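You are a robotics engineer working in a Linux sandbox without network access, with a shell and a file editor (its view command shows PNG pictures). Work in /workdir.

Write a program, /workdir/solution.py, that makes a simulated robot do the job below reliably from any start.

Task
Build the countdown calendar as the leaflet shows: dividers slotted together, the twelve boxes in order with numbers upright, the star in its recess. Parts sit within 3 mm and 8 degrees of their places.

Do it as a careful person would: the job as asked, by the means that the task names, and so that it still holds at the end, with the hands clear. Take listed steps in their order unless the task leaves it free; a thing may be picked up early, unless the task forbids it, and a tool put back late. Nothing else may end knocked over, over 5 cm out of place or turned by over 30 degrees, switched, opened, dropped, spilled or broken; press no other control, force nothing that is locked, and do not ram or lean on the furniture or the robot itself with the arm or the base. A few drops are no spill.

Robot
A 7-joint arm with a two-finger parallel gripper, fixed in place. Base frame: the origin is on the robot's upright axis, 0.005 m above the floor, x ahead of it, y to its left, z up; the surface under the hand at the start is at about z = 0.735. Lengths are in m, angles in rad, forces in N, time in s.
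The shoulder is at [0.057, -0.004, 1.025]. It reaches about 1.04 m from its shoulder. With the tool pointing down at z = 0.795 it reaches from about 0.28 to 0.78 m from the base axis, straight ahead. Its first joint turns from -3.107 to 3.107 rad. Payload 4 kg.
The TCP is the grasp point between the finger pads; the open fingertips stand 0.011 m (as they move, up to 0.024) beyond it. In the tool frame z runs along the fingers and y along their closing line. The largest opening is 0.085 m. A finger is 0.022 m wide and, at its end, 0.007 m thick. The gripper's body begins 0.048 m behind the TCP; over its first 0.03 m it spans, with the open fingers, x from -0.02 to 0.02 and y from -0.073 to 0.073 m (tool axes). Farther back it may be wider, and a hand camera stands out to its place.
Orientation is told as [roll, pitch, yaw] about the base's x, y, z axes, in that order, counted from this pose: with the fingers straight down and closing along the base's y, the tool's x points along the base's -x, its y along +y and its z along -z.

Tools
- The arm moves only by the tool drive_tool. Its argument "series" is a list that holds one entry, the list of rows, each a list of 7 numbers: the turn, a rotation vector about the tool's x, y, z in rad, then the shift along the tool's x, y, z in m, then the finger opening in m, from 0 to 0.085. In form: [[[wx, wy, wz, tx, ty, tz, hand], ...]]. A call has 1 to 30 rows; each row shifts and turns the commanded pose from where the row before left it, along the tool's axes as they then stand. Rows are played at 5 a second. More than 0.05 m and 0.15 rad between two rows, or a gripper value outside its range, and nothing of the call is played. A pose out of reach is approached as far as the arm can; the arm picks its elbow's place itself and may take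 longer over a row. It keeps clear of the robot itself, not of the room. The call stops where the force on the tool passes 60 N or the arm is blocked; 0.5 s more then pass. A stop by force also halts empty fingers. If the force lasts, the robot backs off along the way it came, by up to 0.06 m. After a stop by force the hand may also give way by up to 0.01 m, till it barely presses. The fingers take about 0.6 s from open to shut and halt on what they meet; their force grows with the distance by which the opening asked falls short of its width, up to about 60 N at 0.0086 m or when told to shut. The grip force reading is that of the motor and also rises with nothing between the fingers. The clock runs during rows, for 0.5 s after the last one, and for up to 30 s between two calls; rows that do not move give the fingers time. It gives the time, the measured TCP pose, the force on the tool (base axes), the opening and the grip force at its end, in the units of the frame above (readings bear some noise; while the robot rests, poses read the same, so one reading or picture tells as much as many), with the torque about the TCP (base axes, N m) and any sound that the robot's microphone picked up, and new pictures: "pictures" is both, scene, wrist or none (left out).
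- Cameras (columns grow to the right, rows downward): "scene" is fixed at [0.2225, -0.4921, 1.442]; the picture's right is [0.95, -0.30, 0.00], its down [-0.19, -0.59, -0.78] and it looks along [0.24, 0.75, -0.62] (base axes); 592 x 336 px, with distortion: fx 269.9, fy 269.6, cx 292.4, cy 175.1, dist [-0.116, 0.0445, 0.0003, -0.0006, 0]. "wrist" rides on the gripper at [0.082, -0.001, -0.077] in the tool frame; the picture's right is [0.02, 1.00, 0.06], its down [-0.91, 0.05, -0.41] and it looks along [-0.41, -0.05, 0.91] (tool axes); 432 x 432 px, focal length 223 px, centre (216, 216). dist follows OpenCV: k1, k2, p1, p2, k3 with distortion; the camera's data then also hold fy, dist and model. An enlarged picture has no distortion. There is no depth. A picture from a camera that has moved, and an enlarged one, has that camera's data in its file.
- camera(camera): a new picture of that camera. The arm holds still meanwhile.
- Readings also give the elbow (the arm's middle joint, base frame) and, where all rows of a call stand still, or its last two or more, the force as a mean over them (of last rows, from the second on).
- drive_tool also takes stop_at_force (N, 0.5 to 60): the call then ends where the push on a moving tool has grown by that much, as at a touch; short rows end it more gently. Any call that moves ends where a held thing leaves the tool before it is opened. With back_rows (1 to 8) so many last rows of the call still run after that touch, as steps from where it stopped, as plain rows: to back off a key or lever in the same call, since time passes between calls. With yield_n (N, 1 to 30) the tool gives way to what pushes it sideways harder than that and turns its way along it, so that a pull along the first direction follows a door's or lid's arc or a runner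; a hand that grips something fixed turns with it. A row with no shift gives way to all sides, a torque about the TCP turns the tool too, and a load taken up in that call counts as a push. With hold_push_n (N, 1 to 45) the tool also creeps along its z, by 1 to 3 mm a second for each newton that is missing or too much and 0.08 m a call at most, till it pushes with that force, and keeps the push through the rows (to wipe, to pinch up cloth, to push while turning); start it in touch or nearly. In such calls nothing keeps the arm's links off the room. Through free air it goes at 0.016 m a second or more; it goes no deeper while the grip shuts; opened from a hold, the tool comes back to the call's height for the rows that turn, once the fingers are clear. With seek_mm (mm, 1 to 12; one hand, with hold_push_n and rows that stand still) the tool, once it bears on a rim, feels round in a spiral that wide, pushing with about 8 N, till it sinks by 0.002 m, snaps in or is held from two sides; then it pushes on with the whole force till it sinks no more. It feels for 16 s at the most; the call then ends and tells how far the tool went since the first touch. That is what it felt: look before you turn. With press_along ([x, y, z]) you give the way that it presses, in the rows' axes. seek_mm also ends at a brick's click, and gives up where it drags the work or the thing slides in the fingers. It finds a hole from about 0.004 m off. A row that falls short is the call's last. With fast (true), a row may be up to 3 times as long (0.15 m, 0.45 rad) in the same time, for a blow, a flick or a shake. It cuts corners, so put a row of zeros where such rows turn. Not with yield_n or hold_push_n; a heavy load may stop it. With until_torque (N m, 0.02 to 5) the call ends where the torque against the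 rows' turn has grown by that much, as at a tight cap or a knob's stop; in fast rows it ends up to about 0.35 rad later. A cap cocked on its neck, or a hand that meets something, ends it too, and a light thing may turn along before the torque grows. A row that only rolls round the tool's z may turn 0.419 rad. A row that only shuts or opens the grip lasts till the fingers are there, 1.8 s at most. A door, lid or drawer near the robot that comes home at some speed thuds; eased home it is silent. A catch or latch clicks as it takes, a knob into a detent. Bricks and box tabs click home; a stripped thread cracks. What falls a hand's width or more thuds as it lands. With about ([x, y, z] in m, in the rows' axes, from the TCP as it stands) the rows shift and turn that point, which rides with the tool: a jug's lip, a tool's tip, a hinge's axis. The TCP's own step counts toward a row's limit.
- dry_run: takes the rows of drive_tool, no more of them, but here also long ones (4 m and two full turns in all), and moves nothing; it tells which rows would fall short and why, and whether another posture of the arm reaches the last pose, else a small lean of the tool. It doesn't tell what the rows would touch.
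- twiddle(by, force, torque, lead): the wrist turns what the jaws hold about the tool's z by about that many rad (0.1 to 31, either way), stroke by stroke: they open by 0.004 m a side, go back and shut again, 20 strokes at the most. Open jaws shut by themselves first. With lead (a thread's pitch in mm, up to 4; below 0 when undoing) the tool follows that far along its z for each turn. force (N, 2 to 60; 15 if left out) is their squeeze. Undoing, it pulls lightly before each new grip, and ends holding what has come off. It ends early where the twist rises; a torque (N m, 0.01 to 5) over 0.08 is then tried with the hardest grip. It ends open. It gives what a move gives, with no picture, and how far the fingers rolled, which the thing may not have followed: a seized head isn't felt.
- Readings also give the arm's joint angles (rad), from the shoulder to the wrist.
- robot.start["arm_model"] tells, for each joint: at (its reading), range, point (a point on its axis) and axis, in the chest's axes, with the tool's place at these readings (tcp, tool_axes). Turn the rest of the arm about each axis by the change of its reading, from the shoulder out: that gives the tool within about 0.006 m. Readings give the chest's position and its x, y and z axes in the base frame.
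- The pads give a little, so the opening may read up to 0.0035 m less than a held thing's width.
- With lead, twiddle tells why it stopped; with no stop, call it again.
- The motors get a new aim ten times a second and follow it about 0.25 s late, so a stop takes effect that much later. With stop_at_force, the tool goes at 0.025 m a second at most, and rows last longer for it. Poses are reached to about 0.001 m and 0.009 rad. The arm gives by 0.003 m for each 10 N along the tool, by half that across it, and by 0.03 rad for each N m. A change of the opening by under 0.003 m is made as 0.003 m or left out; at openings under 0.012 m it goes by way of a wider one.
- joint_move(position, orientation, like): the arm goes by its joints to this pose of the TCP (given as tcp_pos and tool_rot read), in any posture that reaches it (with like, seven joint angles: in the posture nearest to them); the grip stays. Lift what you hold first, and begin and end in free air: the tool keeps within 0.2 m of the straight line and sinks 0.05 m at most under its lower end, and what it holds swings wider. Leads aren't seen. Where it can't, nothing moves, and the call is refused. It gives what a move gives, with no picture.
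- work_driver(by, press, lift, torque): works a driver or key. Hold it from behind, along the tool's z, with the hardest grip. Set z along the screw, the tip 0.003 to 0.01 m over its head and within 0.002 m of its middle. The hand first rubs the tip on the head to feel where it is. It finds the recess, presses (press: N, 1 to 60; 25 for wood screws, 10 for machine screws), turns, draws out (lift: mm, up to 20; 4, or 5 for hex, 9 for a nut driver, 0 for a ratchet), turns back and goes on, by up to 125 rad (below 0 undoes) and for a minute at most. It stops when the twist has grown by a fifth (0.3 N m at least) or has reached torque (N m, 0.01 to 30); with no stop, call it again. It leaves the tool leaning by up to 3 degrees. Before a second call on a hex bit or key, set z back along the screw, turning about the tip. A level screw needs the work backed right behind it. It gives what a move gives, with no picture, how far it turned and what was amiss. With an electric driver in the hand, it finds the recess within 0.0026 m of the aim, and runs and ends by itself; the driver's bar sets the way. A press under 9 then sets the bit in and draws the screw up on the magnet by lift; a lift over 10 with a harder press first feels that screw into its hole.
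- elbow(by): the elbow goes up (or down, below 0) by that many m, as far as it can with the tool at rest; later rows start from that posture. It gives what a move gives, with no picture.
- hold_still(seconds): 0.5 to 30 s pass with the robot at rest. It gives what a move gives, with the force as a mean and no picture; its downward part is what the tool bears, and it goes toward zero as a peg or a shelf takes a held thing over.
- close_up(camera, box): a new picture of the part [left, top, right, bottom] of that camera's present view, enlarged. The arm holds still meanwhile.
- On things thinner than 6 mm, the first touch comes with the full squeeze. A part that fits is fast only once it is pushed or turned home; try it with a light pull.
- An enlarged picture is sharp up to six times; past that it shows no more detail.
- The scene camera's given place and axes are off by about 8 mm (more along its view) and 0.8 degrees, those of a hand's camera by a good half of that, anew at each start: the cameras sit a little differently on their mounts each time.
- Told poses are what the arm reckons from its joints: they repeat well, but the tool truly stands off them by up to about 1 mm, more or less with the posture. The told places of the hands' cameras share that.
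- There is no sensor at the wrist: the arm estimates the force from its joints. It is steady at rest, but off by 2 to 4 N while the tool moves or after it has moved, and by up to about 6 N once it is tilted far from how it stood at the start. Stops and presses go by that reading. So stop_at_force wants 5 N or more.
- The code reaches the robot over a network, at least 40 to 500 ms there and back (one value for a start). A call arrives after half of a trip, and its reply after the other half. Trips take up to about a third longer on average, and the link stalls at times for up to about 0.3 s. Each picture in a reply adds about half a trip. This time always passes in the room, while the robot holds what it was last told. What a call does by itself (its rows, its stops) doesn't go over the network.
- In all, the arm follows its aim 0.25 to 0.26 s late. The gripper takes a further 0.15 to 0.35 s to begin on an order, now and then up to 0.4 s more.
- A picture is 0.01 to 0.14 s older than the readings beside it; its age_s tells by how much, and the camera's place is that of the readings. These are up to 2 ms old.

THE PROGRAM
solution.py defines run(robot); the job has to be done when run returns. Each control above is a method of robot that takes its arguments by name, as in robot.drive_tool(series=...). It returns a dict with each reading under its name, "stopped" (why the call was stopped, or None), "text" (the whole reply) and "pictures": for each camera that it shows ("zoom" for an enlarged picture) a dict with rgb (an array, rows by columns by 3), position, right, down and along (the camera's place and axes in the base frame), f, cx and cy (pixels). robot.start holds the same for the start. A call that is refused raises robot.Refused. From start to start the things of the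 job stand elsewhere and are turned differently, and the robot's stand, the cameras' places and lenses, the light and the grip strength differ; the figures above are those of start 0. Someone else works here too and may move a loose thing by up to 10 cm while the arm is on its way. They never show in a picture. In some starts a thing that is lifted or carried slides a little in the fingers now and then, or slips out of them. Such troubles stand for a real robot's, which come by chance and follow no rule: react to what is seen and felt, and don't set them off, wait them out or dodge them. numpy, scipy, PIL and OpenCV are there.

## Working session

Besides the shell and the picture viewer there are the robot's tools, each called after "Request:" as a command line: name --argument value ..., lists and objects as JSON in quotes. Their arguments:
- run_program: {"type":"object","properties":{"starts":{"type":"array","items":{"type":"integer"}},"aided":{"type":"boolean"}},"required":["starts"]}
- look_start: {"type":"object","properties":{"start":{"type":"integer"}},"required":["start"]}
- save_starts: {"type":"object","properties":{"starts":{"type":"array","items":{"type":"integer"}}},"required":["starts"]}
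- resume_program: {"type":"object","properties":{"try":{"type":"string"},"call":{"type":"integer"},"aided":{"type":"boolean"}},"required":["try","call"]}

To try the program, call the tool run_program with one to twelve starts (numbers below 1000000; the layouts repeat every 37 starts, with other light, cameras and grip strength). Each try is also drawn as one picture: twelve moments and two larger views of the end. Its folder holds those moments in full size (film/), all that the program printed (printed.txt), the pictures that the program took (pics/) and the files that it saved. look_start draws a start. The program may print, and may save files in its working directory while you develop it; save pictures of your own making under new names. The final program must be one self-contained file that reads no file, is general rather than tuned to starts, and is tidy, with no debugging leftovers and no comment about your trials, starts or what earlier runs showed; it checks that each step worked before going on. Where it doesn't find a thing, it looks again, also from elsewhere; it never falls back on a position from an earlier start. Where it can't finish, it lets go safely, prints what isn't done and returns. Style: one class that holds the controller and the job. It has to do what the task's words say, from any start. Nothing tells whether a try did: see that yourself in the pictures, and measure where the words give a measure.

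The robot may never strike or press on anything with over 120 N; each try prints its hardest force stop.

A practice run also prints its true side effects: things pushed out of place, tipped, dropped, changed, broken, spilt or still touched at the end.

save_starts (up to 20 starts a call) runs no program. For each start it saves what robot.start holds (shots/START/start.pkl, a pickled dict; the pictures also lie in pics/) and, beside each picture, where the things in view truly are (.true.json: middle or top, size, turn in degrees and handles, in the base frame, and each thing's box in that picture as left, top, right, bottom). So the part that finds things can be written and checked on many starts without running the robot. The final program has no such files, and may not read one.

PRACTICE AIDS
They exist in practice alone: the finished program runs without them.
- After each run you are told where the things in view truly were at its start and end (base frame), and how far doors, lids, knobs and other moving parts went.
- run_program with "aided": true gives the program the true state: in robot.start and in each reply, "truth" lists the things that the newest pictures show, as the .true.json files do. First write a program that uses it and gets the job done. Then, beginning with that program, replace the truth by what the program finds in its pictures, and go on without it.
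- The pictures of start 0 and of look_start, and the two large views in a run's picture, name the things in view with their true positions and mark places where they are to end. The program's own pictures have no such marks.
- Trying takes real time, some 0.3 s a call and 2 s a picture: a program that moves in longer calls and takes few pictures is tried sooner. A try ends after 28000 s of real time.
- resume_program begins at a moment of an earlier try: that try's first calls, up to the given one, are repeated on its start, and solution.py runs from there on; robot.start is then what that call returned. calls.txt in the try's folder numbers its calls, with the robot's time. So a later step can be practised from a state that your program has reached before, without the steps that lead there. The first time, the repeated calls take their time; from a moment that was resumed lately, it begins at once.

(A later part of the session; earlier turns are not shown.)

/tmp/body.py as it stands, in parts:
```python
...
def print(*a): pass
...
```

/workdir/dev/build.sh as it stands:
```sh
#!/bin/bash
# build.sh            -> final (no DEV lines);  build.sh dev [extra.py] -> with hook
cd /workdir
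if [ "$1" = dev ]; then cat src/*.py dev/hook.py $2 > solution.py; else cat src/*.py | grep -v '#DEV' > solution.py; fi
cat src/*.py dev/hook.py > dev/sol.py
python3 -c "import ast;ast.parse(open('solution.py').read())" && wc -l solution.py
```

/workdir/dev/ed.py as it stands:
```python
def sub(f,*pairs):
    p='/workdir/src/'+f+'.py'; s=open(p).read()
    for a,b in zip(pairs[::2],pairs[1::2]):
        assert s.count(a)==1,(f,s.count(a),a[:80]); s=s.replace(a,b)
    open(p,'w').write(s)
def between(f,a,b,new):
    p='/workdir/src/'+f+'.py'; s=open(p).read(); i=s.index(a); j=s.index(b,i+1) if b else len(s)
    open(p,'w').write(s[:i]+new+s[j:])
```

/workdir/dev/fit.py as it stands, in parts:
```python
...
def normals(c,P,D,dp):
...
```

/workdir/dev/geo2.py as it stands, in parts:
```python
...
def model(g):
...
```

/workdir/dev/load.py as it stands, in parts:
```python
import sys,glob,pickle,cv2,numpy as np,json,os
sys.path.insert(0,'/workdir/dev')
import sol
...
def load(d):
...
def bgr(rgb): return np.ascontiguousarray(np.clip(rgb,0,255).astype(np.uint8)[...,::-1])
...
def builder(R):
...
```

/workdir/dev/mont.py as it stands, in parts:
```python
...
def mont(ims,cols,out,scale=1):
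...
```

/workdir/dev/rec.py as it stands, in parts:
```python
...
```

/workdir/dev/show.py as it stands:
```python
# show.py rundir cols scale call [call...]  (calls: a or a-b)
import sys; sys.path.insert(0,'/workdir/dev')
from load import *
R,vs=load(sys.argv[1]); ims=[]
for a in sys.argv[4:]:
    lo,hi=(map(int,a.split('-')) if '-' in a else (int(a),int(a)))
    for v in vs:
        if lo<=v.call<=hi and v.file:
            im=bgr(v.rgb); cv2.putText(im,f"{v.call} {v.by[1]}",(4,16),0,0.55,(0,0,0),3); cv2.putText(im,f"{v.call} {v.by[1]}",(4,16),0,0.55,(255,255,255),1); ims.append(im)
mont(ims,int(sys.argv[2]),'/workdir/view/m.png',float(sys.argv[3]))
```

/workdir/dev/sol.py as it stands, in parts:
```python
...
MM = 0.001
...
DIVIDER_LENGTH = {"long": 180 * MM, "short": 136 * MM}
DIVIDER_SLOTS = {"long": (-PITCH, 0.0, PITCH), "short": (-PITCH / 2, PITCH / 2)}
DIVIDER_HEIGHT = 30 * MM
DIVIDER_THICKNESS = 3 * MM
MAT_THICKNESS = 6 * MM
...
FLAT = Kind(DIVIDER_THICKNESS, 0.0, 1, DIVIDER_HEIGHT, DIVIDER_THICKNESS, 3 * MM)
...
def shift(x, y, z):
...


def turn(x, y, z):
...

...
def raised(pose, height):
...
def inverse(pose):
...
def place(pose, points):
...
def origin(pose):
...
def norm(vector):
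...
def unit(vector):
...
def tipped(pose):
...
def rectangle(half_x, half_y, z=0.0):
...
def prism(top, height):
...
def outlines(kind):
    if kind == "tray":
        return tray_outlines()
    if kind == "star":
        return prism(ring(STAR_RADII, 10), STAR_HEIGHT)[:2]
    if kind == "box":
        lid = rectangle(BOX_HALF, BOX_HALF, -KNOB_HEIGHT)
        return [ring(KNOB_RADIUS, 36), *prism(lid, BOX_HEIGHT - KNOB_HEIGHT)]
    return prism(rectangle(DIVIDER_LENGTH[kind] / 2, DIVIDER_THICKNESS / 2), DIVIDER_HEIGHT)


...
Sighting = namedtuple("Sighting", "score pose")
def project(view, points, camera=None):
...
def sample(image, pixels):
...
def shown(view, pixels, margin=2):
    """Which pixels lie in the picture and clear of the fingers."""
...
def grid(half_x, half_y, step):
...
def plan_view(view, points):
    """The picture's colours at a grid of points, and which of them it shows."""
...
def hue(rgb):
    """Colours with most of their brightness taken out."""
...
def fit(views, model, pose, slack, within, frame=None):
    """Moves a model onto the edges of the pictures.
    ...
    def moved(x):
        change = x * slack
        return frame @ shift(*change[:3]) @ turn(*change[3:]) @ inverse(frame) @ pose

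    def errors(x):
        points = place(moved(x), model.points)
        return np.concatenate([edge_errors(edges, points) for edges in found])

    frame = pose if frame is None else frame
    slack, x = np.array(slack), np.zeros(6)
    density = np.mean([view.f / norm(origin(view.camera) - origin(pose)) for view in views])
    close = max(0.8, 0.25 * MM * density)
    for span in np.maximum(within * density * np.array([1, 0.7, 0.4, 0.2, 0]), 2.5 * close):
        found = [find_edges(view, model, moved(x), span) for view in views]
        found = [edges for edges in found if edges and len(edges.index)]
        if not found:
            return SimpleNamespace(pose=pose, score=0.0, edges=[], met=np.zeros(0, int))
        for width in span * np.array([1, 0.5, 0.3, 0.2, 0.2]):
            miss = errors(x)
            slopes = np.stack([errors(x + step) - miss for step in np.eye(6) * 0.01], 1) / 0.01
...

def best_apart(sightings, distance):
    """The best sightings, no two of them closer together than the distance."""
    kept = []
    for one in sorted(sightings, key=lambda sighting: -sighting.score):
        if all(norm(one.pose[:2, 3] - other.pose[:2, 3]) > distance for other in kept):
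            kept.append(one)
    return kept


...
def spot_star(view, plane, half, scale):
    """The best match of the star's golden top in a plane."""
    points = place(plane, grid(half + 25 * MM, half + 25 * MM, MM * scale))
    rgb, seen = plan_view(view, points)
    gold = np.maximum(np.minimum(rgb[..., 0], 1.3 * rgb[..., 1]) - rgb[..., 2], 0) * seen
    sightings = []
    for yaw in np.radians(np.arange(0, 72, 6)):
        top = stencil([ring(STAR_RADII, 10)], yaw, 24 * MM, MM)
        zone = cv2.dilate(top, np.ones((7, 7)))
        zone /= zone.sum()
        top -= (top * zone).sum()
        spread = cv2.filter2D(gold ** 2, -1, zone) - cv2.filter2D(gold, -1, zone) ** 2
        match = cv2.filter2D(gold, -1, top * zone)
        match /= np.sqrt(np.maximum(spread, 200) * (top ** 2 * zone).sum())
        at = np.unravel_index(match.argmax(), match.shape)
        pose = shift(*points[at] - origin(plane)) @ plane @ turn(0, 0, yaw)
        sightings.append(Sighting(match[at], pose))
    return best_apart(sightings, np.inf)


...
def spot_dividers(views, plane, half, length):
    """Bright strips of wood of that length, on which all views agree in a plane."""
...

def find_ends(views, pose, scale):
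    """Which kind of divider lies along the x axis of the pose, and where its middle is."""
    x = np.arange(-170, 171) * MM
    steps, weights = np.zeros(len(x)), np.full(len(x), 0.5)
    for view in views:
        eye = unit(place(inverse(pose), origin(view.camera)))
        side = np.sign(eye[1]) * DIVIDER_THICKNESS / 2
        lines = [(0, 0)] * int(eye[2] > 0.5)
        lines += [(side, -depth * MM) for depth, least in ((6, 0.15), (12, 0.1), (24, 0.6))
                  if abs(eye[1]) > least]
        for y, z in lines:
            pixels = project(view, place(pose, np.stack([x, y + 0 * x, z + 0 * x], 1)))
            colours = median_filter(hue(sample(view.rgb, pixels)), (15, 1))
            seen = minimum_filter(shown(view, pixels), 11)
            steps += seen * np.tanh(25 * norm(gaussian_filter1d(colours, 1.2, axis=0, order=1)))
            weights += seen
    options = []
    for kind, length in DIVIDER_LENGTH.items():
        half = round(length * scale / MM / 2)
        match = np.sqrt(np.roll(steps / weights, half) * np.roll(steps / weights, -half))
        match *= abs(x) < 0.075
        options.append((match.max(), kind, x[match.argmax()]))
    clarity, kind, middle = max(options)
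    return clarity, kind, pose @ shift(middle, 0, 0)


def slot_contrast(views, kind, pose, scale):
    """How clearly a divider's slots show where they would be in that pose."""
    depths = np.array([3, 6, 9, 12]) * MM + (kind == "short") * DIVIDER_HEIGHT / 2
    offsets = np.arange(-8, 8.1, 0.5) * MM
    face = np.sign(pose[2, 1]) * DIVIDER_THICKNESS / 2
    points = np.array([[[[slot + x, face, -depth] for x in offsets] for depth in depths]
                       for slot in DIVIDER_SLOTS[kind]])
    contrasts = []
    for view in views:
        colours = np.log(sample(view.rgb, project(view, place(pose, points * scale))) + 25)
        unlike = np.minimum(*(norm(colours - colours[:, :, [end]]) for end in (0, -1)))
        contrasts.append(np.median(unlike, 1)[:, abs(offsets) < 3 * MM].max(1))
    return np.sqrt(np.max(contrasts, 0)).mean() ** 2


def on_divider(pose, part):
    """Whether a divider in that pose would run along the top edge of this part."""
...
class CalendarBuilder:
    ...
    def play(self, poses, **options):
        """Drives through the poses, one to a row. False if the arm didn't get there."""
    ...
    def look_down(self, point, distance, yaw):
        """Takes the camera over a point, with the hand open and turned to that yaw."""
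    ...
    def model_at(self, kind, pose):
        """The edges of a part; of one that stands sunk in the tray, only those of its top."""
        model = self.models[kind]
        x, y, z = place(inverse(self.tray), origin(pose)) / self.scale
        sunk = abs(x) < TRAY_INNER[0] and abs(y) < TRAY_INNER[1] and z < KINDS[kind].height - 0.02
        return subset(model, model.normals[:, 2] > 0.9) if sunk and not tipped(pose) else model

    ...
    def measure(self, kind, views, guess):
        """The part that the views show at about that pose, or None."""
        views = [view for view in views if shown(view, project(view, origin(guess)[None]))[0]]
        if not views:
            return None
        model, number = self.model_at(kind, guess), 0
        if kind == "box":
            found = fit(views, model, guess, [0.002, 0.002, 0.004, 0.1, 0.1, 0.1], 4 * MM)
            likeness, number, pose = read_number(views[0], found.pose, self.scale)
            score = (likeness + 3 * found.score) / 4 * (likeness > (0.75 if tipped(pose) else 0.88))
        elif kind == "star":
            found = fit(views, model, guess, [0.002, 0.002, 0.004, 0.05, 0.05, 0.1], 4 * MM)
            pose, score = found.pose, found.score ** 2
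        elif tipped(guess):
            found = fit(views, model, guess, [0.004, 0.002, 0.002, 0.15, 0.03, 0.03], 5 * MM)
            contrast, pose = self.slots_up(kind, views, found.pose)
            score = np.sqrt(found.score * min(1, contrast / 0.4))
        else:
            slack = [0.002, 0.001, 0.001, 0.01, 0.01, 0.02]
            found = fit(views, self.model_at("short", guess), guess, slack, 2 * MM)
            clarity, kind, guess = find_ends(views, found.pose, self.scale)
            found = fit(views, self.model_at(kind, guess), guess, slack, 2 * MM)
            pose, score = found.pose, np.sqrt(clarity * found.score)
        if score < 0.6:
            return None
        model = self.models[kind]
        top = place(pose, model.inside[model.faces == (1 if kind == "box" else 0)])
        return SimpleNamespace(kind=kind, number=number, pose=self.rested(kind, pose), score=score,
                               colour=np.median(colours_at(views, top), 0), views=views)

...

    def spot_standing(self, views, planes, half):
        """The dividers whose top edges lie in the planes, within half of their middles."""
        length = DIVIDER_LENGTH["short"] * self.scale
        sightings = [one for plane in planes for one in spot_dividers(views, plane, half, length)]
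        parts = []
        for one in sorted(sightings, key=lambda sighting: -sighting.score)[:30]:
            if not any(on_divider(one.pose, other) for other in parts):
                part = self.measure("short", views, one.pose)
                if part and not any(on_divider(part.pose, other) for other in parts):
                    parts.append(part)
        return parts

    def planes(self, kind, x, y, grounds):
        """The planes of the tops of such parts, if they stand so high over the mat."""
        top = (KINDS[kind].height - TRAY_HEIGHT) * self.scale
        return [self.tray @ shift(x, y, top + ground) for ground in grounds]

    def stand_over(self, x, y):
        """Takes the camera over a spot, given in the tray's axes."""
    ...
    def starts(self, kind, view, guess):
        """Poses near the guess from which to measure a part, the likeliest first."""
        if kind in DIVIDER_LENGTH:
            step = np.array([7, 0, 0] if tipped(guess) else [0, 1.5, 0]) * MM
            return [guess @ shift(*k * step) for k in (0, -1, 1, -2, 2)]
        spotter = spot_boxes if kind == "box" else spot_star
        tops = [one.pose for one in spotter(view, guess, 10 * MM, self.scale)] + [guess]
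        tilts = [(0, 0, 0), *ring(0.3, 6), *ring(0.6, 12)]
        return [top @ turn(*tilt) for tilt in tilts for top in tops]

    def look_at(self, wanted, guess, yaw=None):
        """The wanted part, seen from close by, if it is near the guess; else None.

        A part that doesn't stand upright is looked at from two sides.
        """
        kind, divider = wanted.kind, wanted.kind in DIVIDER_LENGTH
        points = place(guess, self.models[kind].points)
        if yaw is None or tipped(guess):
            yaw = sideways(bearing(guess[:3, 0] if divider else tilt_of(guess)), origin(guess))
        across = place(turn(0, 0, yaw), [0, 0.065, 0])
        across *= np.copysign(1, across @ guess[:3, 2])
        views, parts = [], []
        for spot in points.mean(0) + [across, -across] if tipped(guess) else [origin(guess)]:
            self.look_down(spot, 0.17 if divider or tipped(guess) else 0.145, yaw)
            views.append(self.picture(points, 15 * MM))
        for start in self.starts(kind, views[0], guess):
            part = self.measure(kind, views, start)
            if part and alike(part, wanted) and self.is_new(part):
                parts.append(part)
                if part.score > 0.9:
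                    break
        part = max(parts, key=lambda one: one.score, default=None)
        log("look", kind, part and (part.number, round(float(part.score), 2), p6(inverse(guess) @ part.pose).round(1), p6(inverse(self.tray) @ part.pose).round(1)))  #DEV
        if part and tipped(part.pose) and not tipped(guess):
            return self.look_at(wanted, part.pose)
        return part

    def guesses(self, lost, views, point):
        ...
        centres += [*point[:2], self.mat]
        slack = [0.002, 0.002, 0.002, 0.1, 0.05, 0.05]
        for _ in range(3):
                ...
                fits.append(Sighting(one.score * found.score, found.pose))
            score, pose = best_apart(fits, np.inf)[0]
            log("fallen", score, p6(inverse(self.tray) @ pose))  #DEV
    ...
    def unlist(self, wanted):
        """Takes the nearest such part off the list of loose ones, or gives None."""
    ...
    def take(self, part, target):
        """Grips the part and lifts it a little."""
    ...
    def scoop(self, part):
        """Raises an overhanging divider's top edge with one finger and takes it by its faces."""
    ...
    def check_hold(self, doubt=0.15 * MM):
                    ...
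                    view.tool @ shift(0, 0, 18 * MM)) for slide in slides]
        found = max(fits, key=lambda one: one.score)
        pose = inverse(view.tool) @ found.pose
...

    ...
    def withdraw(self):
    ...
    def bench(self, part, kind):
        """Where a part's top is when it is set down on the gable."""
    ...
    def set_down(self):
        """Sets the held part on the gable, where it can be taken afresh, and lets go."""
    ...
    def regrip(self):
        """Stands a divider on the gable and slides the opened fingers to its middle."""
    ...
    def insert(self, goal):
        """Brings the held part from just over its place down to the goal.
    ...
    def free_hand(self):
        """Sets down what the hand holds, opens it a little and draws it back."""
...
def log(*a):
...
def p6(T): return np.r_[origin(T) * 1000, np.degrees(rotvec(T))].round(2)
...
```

```bash
cd /workdir && cat > /tmp/e.py <<'E'
import sys; sys.path.insert(0,'/workdir/dev')
from ed import *
between('d_parts','def find_ends','def slot_contrast','''def find_ends(views, pose, length, within, grain):
    """Slides a divider along itself to where the colours change at both of its ends.

    Patches of less than about half the grain, which is in millimetres, are overlooked.
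    """
    x = np.arange(-170, 171) * MM
    steps, weights = np.zeros(len(x)), np.full(len(x), 0.5)
    for view in views:
        eye = unit(place(inverse(pose), origin(view.camera)))
        side = np.sign(eye[1]) * DIVIDER_THICKNESS / 2
        lines = [(0, 0)] * int(eye[2] > 0.5)
        lines += [(side, -depth * MM) for depth, least in ((6, 0.15), (12, 0.1), (24, 0.6))
                  if abs(eye[1]) > least]
        for y, z in lines:
            pixels = project(view, place(pose, np.stack([x, y + 0 * x, z + 0 * x], 1)))
            colours = median_filter(hue(sample(view.rgb, pixels)), (grain, 1))
            seen = minimum_filter(shown(view, pixels), 11) * (1 if z else 3)
            steps += seen * np.tanh(25 * norm(gaussian_filter1d(colours, 1.2, axis=0, order=1)))
            weights += seen
    half = round(length / MM / 2)
    match = np.sqrt(np.roll(steps / weights, half) * np.roll(steps / weights, -half))
    match = gaussian_filter1d(match, 1) * (abs(x) < within)
    return Sighting(match.max(), pose @ shift(x[match.argmax()], 0, 0))


''')
sub('b_geometry','''    return prism(rectangle(DIVIDER_LENGTH[kind] / 2, DIVIDER_THICKNESS / 2), DIVIDER_HEIGHT)
''','''    half = DIVIDER_LENGTH[kind] / 2
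    mouths = np.add.outer(DIVIDER_SLOTS[kind] if kind == "long" else [], [-0.5, 0.5] * SLOT_MOUTH)
    tops = [rectangle((b - a) / 2, DIVIDER_THICKNESS / 2) + [(a + b) / 2, 0, 0]
            for a, b in np.reshape([-half, *mouths.flat, half], (-1, 2))]
    return tops + prism(rectangle(half, DIVIDER_THICKNESS / 2), DIVIDER_HEIGHT)[1:]
'''.replace('np.add.outer(DIVIDER_SLOTS[kind] if kind == "long" else [], [-0.5, 0.5] * SLOT_MOUTH)','[slot + side * SLOT_MOUTH / 2\n              for slot in DIVIDER_SLOTS[kind] for side in (-1, 1) if kind == "long"]').replace('*mouths.flat','*mouths'))
sub('a_head','DIVIDER_HEIGHT = 30','SLOT_MOUTH = 6.3 * MM\nDIVIDER_HEIGHT = 30')
between('f_find','            slack = [0.002, 0.001, 0.001, 0.01, 0.01, 0.02]','        if score < 0.6','''            slack = [0.002, 0.001, 0.002, 0.01, 0.02, 0.02]
            found = fit(views, model, guess, slack, 2 * MM)
            ends = find_ends(views, found.pose, DIVIDER_LENGTH[kind] * self.scale, 12 * MM, 3)
            found = fit(views, model, ends.pose, slack, 2 * MM)
            pose, score = found.pose, np.cbrt(ends.score * found.score ** 2)
''')
between('f_find','    def spot_standing','    def planes','''    def spot_standing(self, views, planes, half):
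        """The dividers whose top edges lie in the planes, within half of their middles."""
        lengths = {kind: length * self.scale for kind, length in DIVIDER_LENGTH.items()}
        sightings = [one for plane in planes
                     for one in spot_dividers(views, plane, half, lengths["short"])]
        parts, slack = [], [0.002, 0.001, 0.001, 0.01, 0.01, 0.02]
        for _, guess in best_apart(sightings, -1)[:30]:
            if any(on_divider(guess, other) for other in parts):
                continue
            line = fit(views, self.model_at("short", guess), guess, slack, 2 * MM).pose
            ends = {kind: find_ends(views, line, lengths[kind], 0.075, 15) for kind in lengths}
            kind = max(ends, key=lambda name: ends[name].score)
            part = ends[kind].score > 0.4 and self.measure(kind, views, ends[kind].pose)
            if part and not any(on_divider(part.pose, other) for other in parts):
                parts.append(part)
        return parts

''')
sub('f_find','''            step = np.array([7, 0, 0] if tipped(guess) else [0, 1.5, 0]) * MM
            return [guess @ shift(*k * step) for k in (0, -1, 1, -2, 2)]
''','''            steps = [(0, 0, 0), (0, -2, 0), (0, 2, 0), (0, 0, -6), (0, 0, 6), (0, 0, 12)]
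            if tipped(guess):
                steps = [(x, 0, 0) for x in (0, -7, 7, -14, 14)]
            return [guess @ shift(*np.multiply(step, MM)) for step in steps]
''','A part that doesn\'t stand upright is looked at from two sides.','Dividers, and parts that don\'t stand upright, are looked at from two sides.',
'''        for spot in points.mean(0) + [across, -across] if tipped(guess) else [origin(guess)]:
            self.look_down(spot, 0.17 if divider or tipped(guess) else 0.145, yaw)
''','''        for side in (1, -1) if divider or tipped(guess) else (0,):
            self.look_down(origin(guess) + side * across, 0.175 if side else 0.145, yaw)
''')
sub('c_vision','''    frame = pose if frame is None else frame
''','''    frame = pose if frame is None else frame
    views = [view for view in views
             if shown(view, project(view, place(pose, model.points))).any()] or views
''')
E
python3 /tmp/e.py; dev/build.sh dev; cat > dev/t_survey.py <<'E'
import sys; sys.path.insert(0,'/workdir/dev')
from load import *
from multiprocessing import Pool
cv2.setNumThreads(1)
import re
def one(d):
    R,vs=load(d); b=builder(R); views=[v for v in vs if 'survey' in v.by][:15]
    P=b.spot_standing(views,b.planes("short",0,0,(0,-MAT_THICKNESS)),0.4)
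    old=[(m[1],np.array(m[2].split(),float)) for m in (re.match(r'\[\d+\] loose (long|short) 0 [\d.]+ \[(.*)\]',l) for l in open(d+'/log.txt')) if m]
    return d[-11:]+' '+' '.join(f"{p.kind[0]}{p.score:.2f}/{min(norm(p6(inverse(b.tray)@p.pose)[:3]-o[:3])+99*(k!=p.kind) for k,o in old):.0f}" for p in P)
with Pool(2) as p:
    for s in p.imap(one,sys.argv[1:]): print(s)
E
time python3 dev/t_survey.py runs/013* runs/014* runs/017*
```

```text
1601 solution.py
/013_start0 s0.94/1 s0.93/1 s0.89/1 l0.95/1 l0.90/1
013_start19 s0.90/2 l0.80/4 l0.86/1 s0.90/1 s0.88/1
013_start21 s0.90/0 s0.92/0 l0.91/0 l0.88/0 s0.92/0
013_start22 s0.80/1 s0.82/1 s0.87/1 l0.91/1 l0.89/1
013_start23 s0.81/2 l0.75/120 s0.94/2 l0.82/2 l0.89/2
013_start32 s0.95/0 s0.94/0 s0.88/0 l0.90/0 l0.88/0
014_start40 s0.94/1 s0.96/1 s0.91/1 l0.94/0 l0.92/0
014_start41 s0.86/0 s0.88/0 s0.93/0 l0.91/1 l0.80/1
014_start48 s0.88/0 s0.93/0 l0.87/1 s0.86/0 l0.94/1
014_start49 s0.95/0 s0.91/0 s0.91/0 l0.86/2
014_start50 s0.89/1 s0.96/1 s0.95/1 l0.92/0 l0.95/0
014_start56 s0.91/1 s0.92/1 s0.90/1 l0.87/1 l0.89/0
014_start57 s0.94/1 s0.94/1 s0.93/1 l0.92/1 l0.88/1
014_start58 s0.90/1 s0.91/1 l0.92/1 l0.85/1 s0.93/1
014_start69 s0.93/0 s0.94/0 s0.89/1 l0.76/0
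017_start38 s0.80/0 s0.87/0 s0.83/0 l0.89/0 l0.92/0
017_start39 s0.84/0 s0.95/0 s0.95/0 l0.94/0 l0.73/0
017_start42 s0.95/1 s0.95/1 s0.86/1 l0.94/0 l0.95/0
017_start43 s0.83/0 s0.90/0 s0.92/0 l0.71/1 l0.89/1
017_start44 s0.96/0 s0.84/0 s0.93/0 l0.88/0 l0.91/0
017_start45 s0.83/0 s0.84/0 s0.93/0 l0.91/0 l0.92/0
real	0m59.269s
user	1m52.493s
sys	0m1.151s
```

```bash
cd /workdir && cat > /tmp/v.py <<'E'
import sys,re; sys.path.insert(0,'/workdir/dev')
from load import *
ims=[]
for d in sys.argv[1:]:
    R,vs=load(d); b=builder(R); views=[v for v in vs if 'survey' in v.by][:15]
    old=[(m[1],np.array(m[2].split(),float)) for m in (re.match(r'\[\d+\] loose (long|short) 0 [\d.]+ \[(.*)\]',l) for l in open(d+'/log.txt')) if m][:5]
    for k,o in old:
        g=b.tray@shift(*o[:3]*MM)@turn(*np.radians(o[3:]))
        e={kk:find_ends(views,g,DIVIDER_LENGTH[kk]*b.scale,0.075,15) for kk in DIVIDER_LENGTH}
        vv=[v for v in views if shown(v,project(v,origin(g)[None]))[0]]
        f=fit(vv,b.models[k],g,[0.002,0.001,0.002,0.01,0.02,0.02],2*MM); e3=find_ends(vv,f.pose,DIVIDER_LENGTH[k]*b.scale,0.012,3)
        print(d[-2:],k,o[:3],{kk:round(s.score,2) for kk,s in e.items()},len(vv),round(f.score,2),round(e3.score,2))
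        if e[k].score-e['long' if k=='short' else 'short'].score<0.12 or e3.score<0.4:
            for v in views:
                im,seen=plan_view(v,place(g,grid(0.15,0.012,0.0004)))
                if seen[30,150:-150].mean()>0.3: ims.append(bgr(im*seen[...,None]))
            ims.append(np.full_like(ims[-1][:],255))
mont(ims,2,'view/m.png',1)
E
python3 /tmp/v.py runs/013_start23 runs/014_start49 runs/014_start69
```

```text
23 short [219.19  79.13  -3.87] {'long': np.float64(0.24), 'short': np.float64(0.73)} 2 0.77 0.88
23 short [219.28 122.92  -4.23] {'long': np.float64(0.2), 'short': np.float64(0.82)} 2 0.98 0.86
23 short [203.56  48.69  -3.87] {'long': np.float64(0.81), 'short': np.float64(0.84)} 2 0.89 0.88
23 long [-227.47   56.33   -3.87] {'long': np.float64(0.74), 'short': np.float64(0.29)} 2 0.8 0.85
23 long [-227.3   109.77   -4.19] {'long': np.float64(0.73), 'short': np.float64(0.27)} 2 0.74 0.74
49 short [213.37  76.48  -3.79] {'long': np.float64(0.19), 'short': np.float64(0.84)} 2 0.99 0.86
49 short [213.44  33.81  -3.85] {'long': np.float64(0.26), 'short': np.float64(0.81)} 2 0.93 0.87
49 short [200.79 105.58  -3.79] {'long': np.float64(0.23), 'short': np.float64(0.84)} 2 0.96 0.8
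49 long [-218.62   72.1    -3.79] {'long': np.float64(0.82), 'short': np.float64(0.2)} 2 0.95 0.0
49 long [-221.29   98.45   -3.79] {'long': np.float64(0.85), 'short': np.float64(0.21)} 3 0.91 0.79
69 short [228.94 104.82  -3.82] {'long': np.float64(0.18), 'short': np.float64(0.89)} 2 0.96 0.88
69 short [215.97  64.97  -3.82] {'long': np.float64(0.46), 'short': np.float64(0.87)} 2 0.98 0.88
69 short [214.79  33.72  -2.86] {'long': np.float64(0.29), 'short': np.float64(0.81)} 2 0.83 0.86
69 long [-209.62  124.75   -3.82] {'long': np.float64(0.84), 'short': np.float64(0.29)} 3 0.72 0.87
69 long [-224.36   56.74   -3.82] {'long': np.float64(0.83), 'short': np.float64(0.23)} 2 0.93 0.07
```

View /workdir/view/m.png

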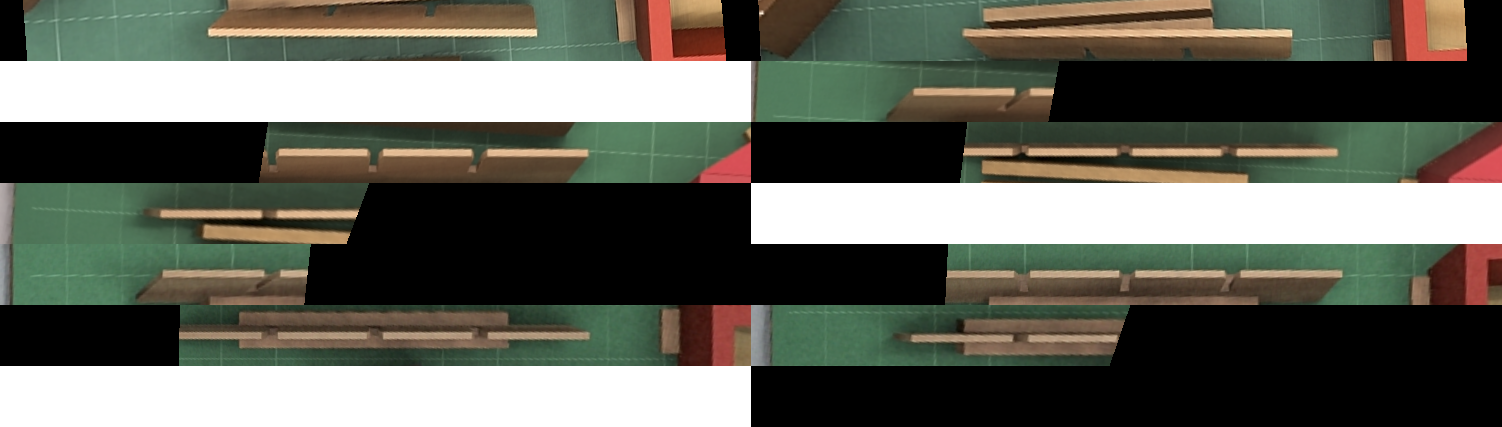

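```bash
cd /workdir && cat > /tmp/e.py <<'E'
import sys; sys.path.insert(0,'/workdir/dev')
from ed import *
sub('c_vision','''    views = [view for view in views
             if shown(view, project(view, place(pose, model.points))).any()] or views
''','')
sub('f_find','''        views = [view for view in views if shown(view, project(view, origin(guess)[None]))[0]]
        if not views:
            return None
        model, number = self.model_at(kind, guess), 0
''','''        model, number = self.model_at(kind, guess), 0
        points, least = place(guess, model.points), 0.1 if kind in DIVIDER_LENGTH else 0.6
        views = [view for view in views if shown(view, project(view, points)).mean() > least]
        if not views:
            return None
''','''            ends = {kind: find_ends(views, line, lengths[kind], 0.075, 15) for kind in lengths}
            kind = max(ends, key=lambda name: ends[name].score)
            part = ends[kind].score > 0.4 and self.measure(kind, views, ends[kind].pose)
            if part and not any(on_divider(part.pose, other) for other in parts):
                parts.append(part)
''','''            ends = {kind: find_ends(views, line, lengths[kind], 0.075, 15) for kind in lengths}
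            part = best_of(self.measure(kind, views, end.pose)
                           for kind, end in ends.items() if end.score > 0.5)
            if part and not any(on_divider(part.pose, other) for other in parts):
                parts.append(part)
''','part = max(parts, key=lambda one: one.score, default=None)','part = best_of(parts)',
'best_apart(fits, np.inf)[0]','best_of(fits)',
'''        model = self.models[kind]
        top = place(pose, model.inside[model.faces == (1 if kind == "box" else 0)])
''','''        top = place(pose, model.inside[(model.normals[:, 2] > 0.9) & (model.faces >= (kind == "box"))])
''')
sub('g_job','max(fits, key=lambda one: one.score)','best_of(fits)')
sub('d_parts','def best_apart(','''def best_of(sightings):
    return max(filter(None, sightings), key=lambda sighting: sighting.score, default=None)


def best_apart(''','return best_apart(sightings, np.inf)','return [best_of(sightings)]')
E
python3 /tmp/e.py; dev/build.sh dev; python3 dev/t_survey.py runs/013* runs/014* runs/017* | awk '{print NF-1, $0}' | grep -v "^5.*XXX" | cut -c1-70 | awk '$1!=5 || /\/[0-9][0-9]/ || /0\.[67]/'; python3 dev/mkres.py runs/014_start40 62 step=1 n=2
```

```text
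1603 solution.py
5 /013_start0 s0.86/1 s0.81/1 s0.81/1 l0.88/1 l0.81/1
5 013_start19 s0.80/2 l0.74/4 l0.71/1 s0.76/1 s0.73/1
5 013_start22 s0.75/1 s0.72/2 s0.79/1 l0.75/1 l0.75/1
5 013_start23 s0.72/2 s0.74/1 s0.84/2 l0.69/2 l0.71/2
5 013_start32 s0.77/0 s0.72/0 s0.78/0 l0.67/0 l0.65/0
5 014_start41 s0.79/0 s0.82/0 s0.85/0 l0.62/1 l0.67/1
5 014_start48 s0.78/0 s0.87/0 l0.88/1 s0.83/0 l0.92/1
5 014_start50 s0.78/1 s0.83/1 s0.83/1 l0.79/0 l0.84/0
5 014_start56 s0.81/1 s0.84/1 s0.79/1 l0.70/1 l0.74/0
5 014_start57 s0.87/1 s0.84/1 s0.85/1 l0.84/1 l0.79/1
5 014_start69 s0.93/0 s0.90/0 s0.86/1 l0.77/0 l0.82/0
5 017_start38 s0.69/1 s0.72/0 s0.75/0 l0.68/0 l0.70/0
5 017_start39 s0.83/0 s0.87/0 s0.92/0 l0.88/0 l0.66/0
5 017_start43 s0.73/0 s0.79/1 s0.78/0 l0.67/1 l0.72/1
5 017_start45 s0.73/0 s0.76/1 s0.85/0 l0.73/0 l0.73/0
1616 solution.py
```

Request:
resume_program --try "014_start40" --call 62

```text
start 40: the program ran to its end; ended at 392 s after 173 calls; force stops 0; side effects: none; picture: runs/019_start40/film.png
truly, at the start (base frame, m): long divider middle [0.449, 0.578, 0.764], turned 122.0 degrees; long divider middle [0.495, 0.607, 0.764], turned 122.0 degrees; short divider middle [0.667, 0.178, 0.764], turned 122.0 degrees; short divider middle [0.705, 0.201, 0.764], turned 122.0 degrees; short divider middle [0.742, 0.225, 0.764], turned 122.0 degrees; green countdown box middle [0.388, 0.359, 0.77], turned 119.0 degrees; white countdown box middle [0.496, 0.137, 0.77], turned -87.0 degrees; gold countdown box middle [0.462, 0.189, 0.77], turned 115.0 degrees; pink countdown box middle [0.585, 0.022, 0.77], turned 9.0 degrees; blue countdown box middle [0.316, 0.427, 0.77], turned 119.0 degrees; red countdown box middle [0.306, 0.496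, 0.77], turned 105.0 degrees; teal countdown box middle [0.239, 0.507, 0.77], turned -37.0 degrees; cream countdown box middle [0.645, -0.009, 0.77], turned -37.0 degrees; yellow countdown box middle [0.452, 0.478, 0.77], turned -23.0 degrees; purple countdown box middle [0.357, 0.535, 0.77], turned -122.0 degrees; silver countdown box middle [0.235, 0.577, 0.77], turned -144.0 degrees
truly, at the end (base frame, m): long divider middle [0.538, 0.36, 0.768], turned 122.0 degrees; long divider middle [0.582, 0.388, 0.784], turned 121.0 degrees; short divider middle [0.666, 0.178, 0.764], turned 122.0 degrees; short divider middle [0.704, 0.201, 0.764], turned 122.0 degrees; short divider middle [0.742, 0.225, 0.764], turned 122.0 degrees; green countdown box middle [0.388, 0.359, 0.77], turned 119.0 degrees; white countdown box middle [0.496, 0.137, 0.77], turned -87.0 degrees; gold countdown box middle [0.462, 0.188, 0.77], turned 115.0 degrees; pink countdown box middle [0.585, 0.021, 0.77], turned 9.0 degrees; blue countdown box middle [0.316, 0.427, 0.77], turned 119.0 degrees; red countdown box middle [0.305, 0.496, 0.77], turned 105.0 degrees; teal countdown box middle [0.239, 0.507, 0.77], turned -37.0 degrees; cream countdown box middle [0.645, -0.009, 0.77], turned -36.0 degrees; yellow countdown box middle [0.451, 0.478, 0.77], turned -23.0 degrees; purple countdown box middle [0.357, 0.534, 0.77], turned -122.0 degrees; silver countdown box middle [0.234, 0.577, 0.77], turned -144.0 degrees
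13 long divider: the fingers missed it
21 long divider: the fingers missed it
42 long divider: the fingers missed it
74 long divider: the fingers missed it
106 long divider: the fingers missed it
138 long divider: the fingers missed it
170 long divider: the fingers missed it
Traceback (most recent call last):
  File "solution.py", line 1594, in run
    _main(b)
    ~~~~~^^^
  File "solution.py", line 1616, in _main
    def _main(b): b.build()
                  ~~~~~~~^^
  File "solution.py", line 1520, in build
    self.build_in(step, part)
    ~~~~~~~~~~~~~^^^^^^^^^^^^
  File "solution.py", line 1506, in build_in
    raise RuntimeError("a part won't go into its place")
RuntimeError: a part won't go into its place
```

```bash
cd /workdir && cat > dev/lg.sh <<'E'
#!/bin/bash
# lg.sh run [from to] : compact log
awk -v a=${2:-0} -v b=${3:-99999} '{n=substr($1,2)+0} n>=a&&n<=b' /workdir/runs/$1/log.txt | grep -v "${X:-] feel\|] tray\|] loose}" | sed -E 's/array//g; s/ +/ /g; s/\[ /[/g; s/-?0\. /0 /g; s/,//g; s/stopped in row ([0-9]+): the force.*commanded po/row \1/' | cut -c1-170
E
chmod +x dev/lg.sh; dev/lg.sh 019_start40 | head -50
```

```text
[0] ===== long 0
[0] grasp 1.888 1.335 [75.27 0 8.39 0 8.59 0 ] 0.01097 0
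[6] fallen 0.6313 [-229.91 111.03 -18.91 0.02 -97.34 -151.23]
[10] look long (0 0.94 ([0  0.4 -0.1 -1.2 0  -0.1]) ([-229.9 84.3 -31.5 0.3 -152.3 95.8]))
[10] grasp 1.413 1.275 [78.96 0 20.47 0 0 0 ] 0.03602 0
[13] gripped -2.316 0.9 [-0.2 -0.1 4.7] [78.29 0.07 23.19 0 -0.25 -0.05]
[13] TROUBLE the fingers missed it [-151.59 97.91 -6.89 0 -0.11 0.1 ]
[14] grasp 3.413 1.275 [78.96 0 20.47 0 0 0 ] 0.03602 0
[18] look long (0 0.97 ([0.1 -0.6 2.  2.1 0  0.1]) ([-230  82.2 -31.8 -0.2 150.6 -98.6]))
[18] grasp 3.412 1.273 [78.96 0 20.44 0 0 0 ] 0.03637 0
[21] gripped -5.469 0.4 [0.7 -1.3 4.4] [78.92 0.68 24.53 0 -0.06 0.01]
[21] TROUBLE the fingers missed it [-151.08 96.65 -5.79 0 0 0.16]
[22] STOP stopped in row 4: the held thing left the tool; the commanded pose is now the measured one [0.7 -0.2 -1.1] 0.0251
[22] grasp 4.018 1.074 [-77.71 -2.31 23.13 6.04 3.28 0.01] 0.03637 0
[26] look long (0 0.95 ([-0.1 -1.7 2.8 2.  0  0 ]) ([-229.9 79.  -31.4 -0.2 148.8 -101.3]))
[26] grasp 3.792 1.072 [-77.81 -2.11 22.91 5.53 3.01 0.01] 0.03668 0
[29] gripped 0.1239 20.2 [1.5 -1.3 0.8] [-77.97 -1.8 23.22 5.49 2.76 0.18]
[32] set down [0.08 0.51 -0.77 -0.12 0.22 0.16] [-0.2 -1.0 0.3] [0.773 1.044 0.11 0.916 -0.159 1.182 1.468]
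[34] grasp 0.9456 1.483 [0 0 20.35 0 0 0 ] 0.03765 0.7256
[38] look long (0 0.92 ([-0.1 0.3 -0.7 -0.1 0.6 -0.1]) ([-0.1 55.3 1.8 89.9 0.5 0.4]))
[42] gripped -2.965 28.1 [0.6 -0.4 0.7] [-0.35 0.36 17. 0 -0.2 -0.15]
[42] TROUBLE the fingers missed it [-0.45 59.19 38.81 40.11 0.06 0.34]
[44] grasp 0.731 1.493 [0 0 20.35 0 0 0 ] 0.03766 0.508
[48] look long None
[54] fallen 0.7073 [-0.51 90.37 1.76 0.38 -126.16 -128.14]
[58] look long (0 0.91 ([-0.1 -0.6 -0.1 0.9 0  0 ]) ([-0.2 60.8 1.9 -0.3 127.2 -127.1]))
[58] grasp 0.5551 1.488 [0 0 20.35 0 0 0 ] 0.03766 0.3336
[61] gripped -0.1557 17.6 [-0.8 0.8 0.4] [0.27 0.4 20.15 -0.06 0.17 0.17]
[64] set down [-0.35 0.4 0.29 0.11 0.06 -0.01] [0.3 -0.1 2.0] [0.679 1.021 0.11 0.972 -0.105 1.15 1.543]
[66] grasp 2.017 1.443 [-26.32 0 20.35 0 0 0 ] 0.03765 0.7256
[70] look long (0 0.93 ([0.2 0.5 -0.3 -0.1 -0.1 0 ]) ([0.2 54.8 2.  89.9 -0.1 -0.1]))
[74] gripped -2.965 28.1 [0.1 -0.4 1.0] [0.01 0.2 17.26 0.17 -0.12 0.12]
[74] TROUBLE the fingers missed it [0.16 58.46 38.91 40.28 -0.21 -0.06]
[76] grasp 1.57 1.441 [-26.32 0 20.35 0 0 0 ] 0.03766 0.2788
[80] look long None
[86] fallen 0.7269 [-0.02 59.94 1.53 90.75 -0.2 -0.18]
[90] look long (0 0.91 ([0  0  -0.3 -0.6 0  0 ]) ([0  60.2 1.5 90.2 -0.2 -0.2]))
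[90] grasp 2.03 1.52 [26.32 0 20.35 0 0 0 ] 0.03766 0.7162
[93] gripped -0.1644 20.4 [0.5 0.0 1.7] [26.26 0.42 20.83 0.11 0.15 -0.17]
[96] set down [-0.16 0.04 0.15 0.11 0.08 -0.07] [-1.9 0.0 1.0] [0.639 1.014 0.108 0.986 -0.103 1.143 1.583]
[98] grasp 2.017 1.443 [-26.32 0 20.35 0 0 0 ] 0.03765 0.7256
[102] look long (0 0.93 ([-0.5 0.2 -0.4 0.1 -0.1 0 ]) ([-0.5 54.9 1.7 90.1 -0.1 0 ]))
[106] gripped -2.965 27.4 [-0.1 -0.4 0.5] [-0.1 -0.04 16.95 -0.23 0 0.18]
[106] TROUBLE the fingers missed it [-0.59 58.58 38.51 39.88 -0.1 0.08]
[108] grasp 1.808 1.44 [-26.32 0 20.35 0 0 0 ] 0.03766 0.5174
[112] look long None
[118] fallen 0.7241 [-0.46 60.33 1.55 90.88 0.05 0.07]
[122] look long (0 0.91 ([0.2 0.5 -0.1 -1.  0  -0.1]) ([-0.3 60.4 2.1 89.9 0.1 0 ]))
[122] grasp 1.45 1.445 [-26.32 0 20.35 0 0 0 ] 0.03766 0.158
[125] gripped -0.1603 20.7 [0.1 -0.1 1.1] [-26.67 0.24 20.36 0.11 0.05 -0.21]
```

```bash
cd /workdir && python3 dev/show.py runs/019_start40 4 1 8-18
```

```text
(no output)
```

View /workdir/view/m.png

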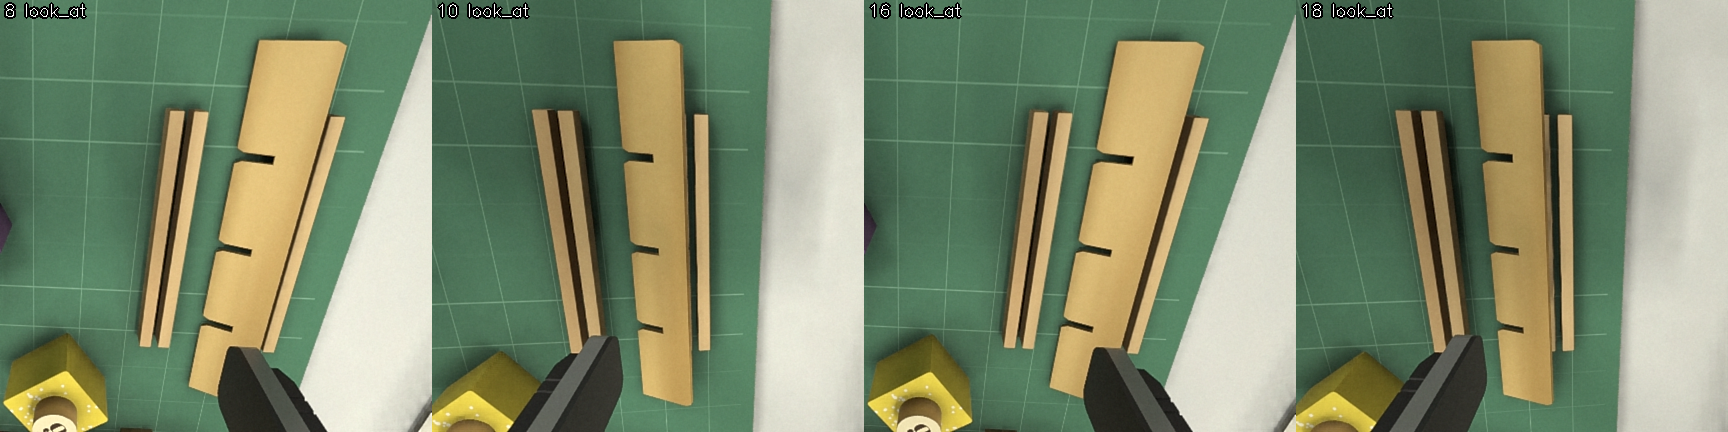

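```bash
cd /workdir && python3 dev/rec.py runs/019_start40 11-14 19-22 27-30 39-42; python3 - <<'E'
import pickle; R=pickle.load(open('/workdir/runs/019_start40/rec.pkl','rb')); s=R['state']; print(s['scale'],s['mat']-s['tray'][2,3])
E
```

```text
11 drive 6 130.7 [-150.7   98.2   15.5    0.2    0.2    0.1] [0.8, -1.9, 0.8] [0.31, 0.0, 0.0] 0.036 0.1  
12 drive 8 132.9 [-151.    97.5   -9.5    0.2    0.2    0.1] [0.2, 0.5, 1.5] [0.03, -0.18, 0.23] 0.036 0.2  
13 drive 2 135.1 [-151.6   97.9   -6.9    0.    -0.1    0.1] [-0.2, -0.1, 4.7] [0.06, -0.08, 0.12] 0.0257 0.9  
14 drive 6 136.9 [-151.    97.3   20.2    0.    -0.2    0.1] [-0.3, -0.5, 0.4] [0.1, -0.28, 0.02] 0.0251 0.2  
19 drive 6 143.0 [-151.1   96.3   15.1   -0.1   -0.     0.2] [0.2, 0.5, 1.8] [-0.01, -0.19, 0.18] 0.0369 0.1  
20 drive 8 145.2 [-150.9   96.    -9.7   -0.1   -0.     0.2] [0.5, -0.8, 1.1] [0.2, -0.14, 0.04] 0.0369 0.1  
21 drive 2 146.6 [-151.1   96.6   -5.8    0.     0.     0.2] [0.7, -1.3, 4.4] [0.25, -0.03, -0.07] 0.0229 0.4  
22 drive 6 148.0 [-151.1   96.2   11.4    0.1    0.3    0.2] [0.7, -0.2, -1.1] [0.19, -0.05, -0.03] 0.0251 0.0 stopped in row 4: the held thing left the tool; the commande 
27 drive 7 155.1 [-306.    88.2   18.2    5.7    3.2    0.3] [0.8, 0.2, 0.0] [0.03, -0.1, 0.03] 0.0363 0.0  
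28 drive 8 157.3 [-307.6   90.6   -7.1    5.7    3.2    0.3] [1.1, 0.1, 1.8] [-0.05, -0.04, 0.05] 0.0363 0.1  
29 drive 2 158.7 [-307.8   90.8   -6.5    5.5    2.8    0.3] [1.5, -1.3, 0.8] [0.2, -0.05, 0.03] 0.0288 20.2  
30 drive 3 159.9 [-307.6   90.6    4.6    5.4    2.8    0.3] [0.7, 0.2, 1.0] [-0.04, -0.12, -0.03] 0.0288 20.2  
39 drive 8 176.1 [ 0.8 39.1 31.6 40.1  0.   0.4] [0.7, -0.2, 0.2] [-0.09, -0.18, 0.09] 0.0195 0.2  
40 drive 7 178.1 [-0.8 51.6 16.1 40.1  0.   0.4] [0.7, -0.3, 1.4] [-0.19, -0.07, 0.12] 0.0195 0.1  
41 drive 10 180.9 [-0.6 59.4 39.  40.2  0.   0.4] [0.5, -0.3, 0.6] [-0.33, -0.26, -0.1] 0.0195 0.1  
42 drive 2 182.5 [-0.4 59.2 38.8 40.1  0.1  0.3] [0.6, -0.4, 0.7] [-0.33, -0.25, -0.1] 0.0 28.1  
0.9884884907664249 -0.03360860868605842
```

```bash
cd /workdir && sed -n 61,66p runs/019_start40/calls.txt; cat > /tmp/b.py <<'E'
def _main(b):
    step=b.steps[1]; part=b.unlist(step); b.slip=None
    edge = np.array([0, DIVIDER_HEIGHT, DIVIDER_THICKNESS]) * b.scale / 2
    part.pose=b.bench(part,FLAT)@shift(*-edge)@turn(np.pi/2,0,0); target=b.tray@step.spot
    def look():
        for z in (0,-0.005,0.004):
            s=b.look_at(part,part.pose@shift(0,0,z))
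            if s: part.pose,part.views=s.pose,s.views; return
    for lean in (0.77,0.84,0.91,0.98):
        look(); _STATE["lean"]=lean; log("LEAN",lean)
        try: b.scoop(part); break
        except RuntimeError as e:
            log(e); b.free_hand(); part.pose=part.pose@shift(0,0,-0.005); look(); b.tried=b.tried[:0]; b.take(part,target); b.set_down(); b.withdraw()
    b.regrip()
    for i in range(12):
        b.play([raised(b.aim,-1.2*MM)]*3) ; log("push",p6(inverse(b.tray)@b.aim)[2],p6(inverse(b.tray)@b.tool)[2],b.reading["force"],b.reading["grasp_force"])
E
python3 dev/mkres.py runs/019_start40 0 /tmp/b.py peek=1
```

```text
61 104.6 s drive_tool
62 106.1 s drive_tool
63 106.2 s camera
64 111.7 s drive_tool
65 111.8 s close_up
66 114.1 s drive_tool
1632 solution.py
```

Request:
resume_program --try "019_start40" --call 97

```text
start 40: the program ran to its end; ended at 185 s after 12 calls; force stops 0; side effects: none; picture: runs/020_start40/film.png
truly, at the start (base frame, m): long divider middle [0.449, 0.578, 0.764], turned 122.0 degrees; long divider middle [0.495, 0.607, 0.764], turned 122.0 degrees; short divider middle [0.667, 0.178, 0.764], turned 122.0 degrees; short divider middle [0.705, 0.201, 0.764], turned 122.0 degrees; short divider middle [0.742, 0.225, 0.764], turned 122.0 degrees; green countdown box middle [0.388, 0.359, 0.77], turned 119.0 degrees; white countdown box middle [0.496, 0.137, 0.77], turned -87.0 degrees; gold countdown box middle [0.462, 0.189, 0.77], turned 115.0 degrees; pink countdown box middle [0.585, 0.022, 0.77], turned 9.0 degrees; blue countdown box middle [0.316, 0.427, 0.77], turned 119.0 degrees; red countdown box middle [0.306, 0.496, 0.77], turned 105.0 degrees; teal countdown box middle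 [0.239, 0.507, 0.77], turned -37.0 degrees; cream countdown box middle [0.645, -0.009, 0.77], turned -37.0 degrees; yellow countdown box middle [0.452, 0.478, 0.77], turned -23.0 degrees; purple countdown box middle [0.357, 0.535, 0.77], turned -122.0 degrees; silver countdown box middle [0.235, 0.577, 0.77], turned -144.0 degrees
truly, at the end (base frame, m): long divider middle [0.538, 0.36, 0.768], turned 122.0 degrees; long divider middle [0.616, 0.393, 0.784], turned 128.0 degrees; green countdown box middle [0.388, 0.359, 0.77], turned 119.0 degrees; white countdown box middle [0.496, 0.137, 0.77], turned -87.0 degrees; gold countdown box middle [0.462, 0.188, 0.77], turned 115.0 degrees; pink countdown box middle [0.585, 0.021, 0.77], turned 9.0 degrees; blue countdown box middle [0.316, 0.427, 0.77], turned 119.0 degrees; red countdown box middle [0.305, 0.496, 0.77], turned 105.0 degrees; teal countdown box middle [0.239, 0.507, 0.77], turned -37.0 degrees; cream countdown box middle [0.645, -0.009, 0.77], turned -36.0 degrees; yellow countdown box middle [0.451, 0.478, 0.77], turned -23.0 degrees; purple countdown box middle [0.357, 0.534, 0.77], turned -122.0 degrees; silver countdown box middle [0.234, 0.577, 0.77], turned -144.0 degrees; brown countdown box middle [0.563, 0.081, 0.77], turned 99.0 degrees; gold star middle [0.8, 0.087, 0.758], turned 35.0 degrees; red calendar frame middle [0.548, 0.366, 0.766], turned -58.0 degrees
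ised(target, 18 * MM) @ inverse(held.pose))
    ~~~~~~~~~~~^^^^^^^^^^^^^^^^^^^^^^^^^^^^^^^^^^^^^^^^^^^^^^
  File "solution.py", line 786, in travel
    if self.move(*[leaned(pose, origin(pose), FULL_REACH) for pose in over], goal, *then):
       ~~~~~~~~~^^^^^^^^^^^^^^^^^^^^^^^^^^^^^^^^^^^^^^^^^^^^^^^^^^^^^^^^^^^^^^^^^^^^^^^^^
  File "solution.py", line 770, in move
    if not self.play(poses[1:] + poses[-1:]):
           ~~~~~~~~~^^^^^^^^^^^^^^^^^^^^^^^^
  File "solution.py", line 738, in play
    raise RuntimeError("it slipped out of the fingers")
RuntimeError: it slipped out of the fingers
```

```bash
cd /workdir && X="] grasp\|] look" dev/lg.sh 020_start40 | head -50
```

```text
[4] LEAN 0.77
[9] gripped -0.1655 29.4 [-0.1 -0.1 1.3] [0.27 0.76 17.02 0.17 -0.2 0.12]
[11] STOP stopped in row 5: the held thing left the tool; the commanded pose is now the measured one [-0.4 -1.3 1.3] 0
[11] Traceback (most recent call last):
 File "solution.py" line 1594 in run
 _main(b)
 ~~~~~^^^
 File "solution.py" line 1630 in _main
 b.regrip()
 ~~~~~~~~^^
 File "solution.py" line 1380 in regrip
 self.set_down()
 ~~~~~~~~~~~~~^^
 File "solution.py" line 1365 in set_down
 self.travel(raised(target 18 * MM) @ inverse(held.pose))
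 ~~~~~~~~~~~^^^^^^^^^^^^^^^^^^^^^^^^^^^^^^^^^^^^^^^^^^^^^^
 File "solution.py" line 786 in travel
 if self.move(*[leaned(pose origin(pose) FULL_REACH) for pose in over] goal *then):
 ~~~~~~~~~^^^^^^^^^^^^^^^^^^^^^^^^^^^^^^^^^^^^^^^^^^^^^^^^^^^^^^^^^^^^^^^^^^^^^^^^^
 File "solution.py" line 770 in move
 if not self.play(poses[1:] + poses[-1:]):
 ~~~~~~~~~^^^^^^^^^^^^^^^^^^^^^^^^
 File "solution.py" line 738 in play
 raise RuntimeError("it slipped out of the fingers")
RuntimeError: it slipped out of the fingers

[11] real time 15.34 cpu 0.4362
```

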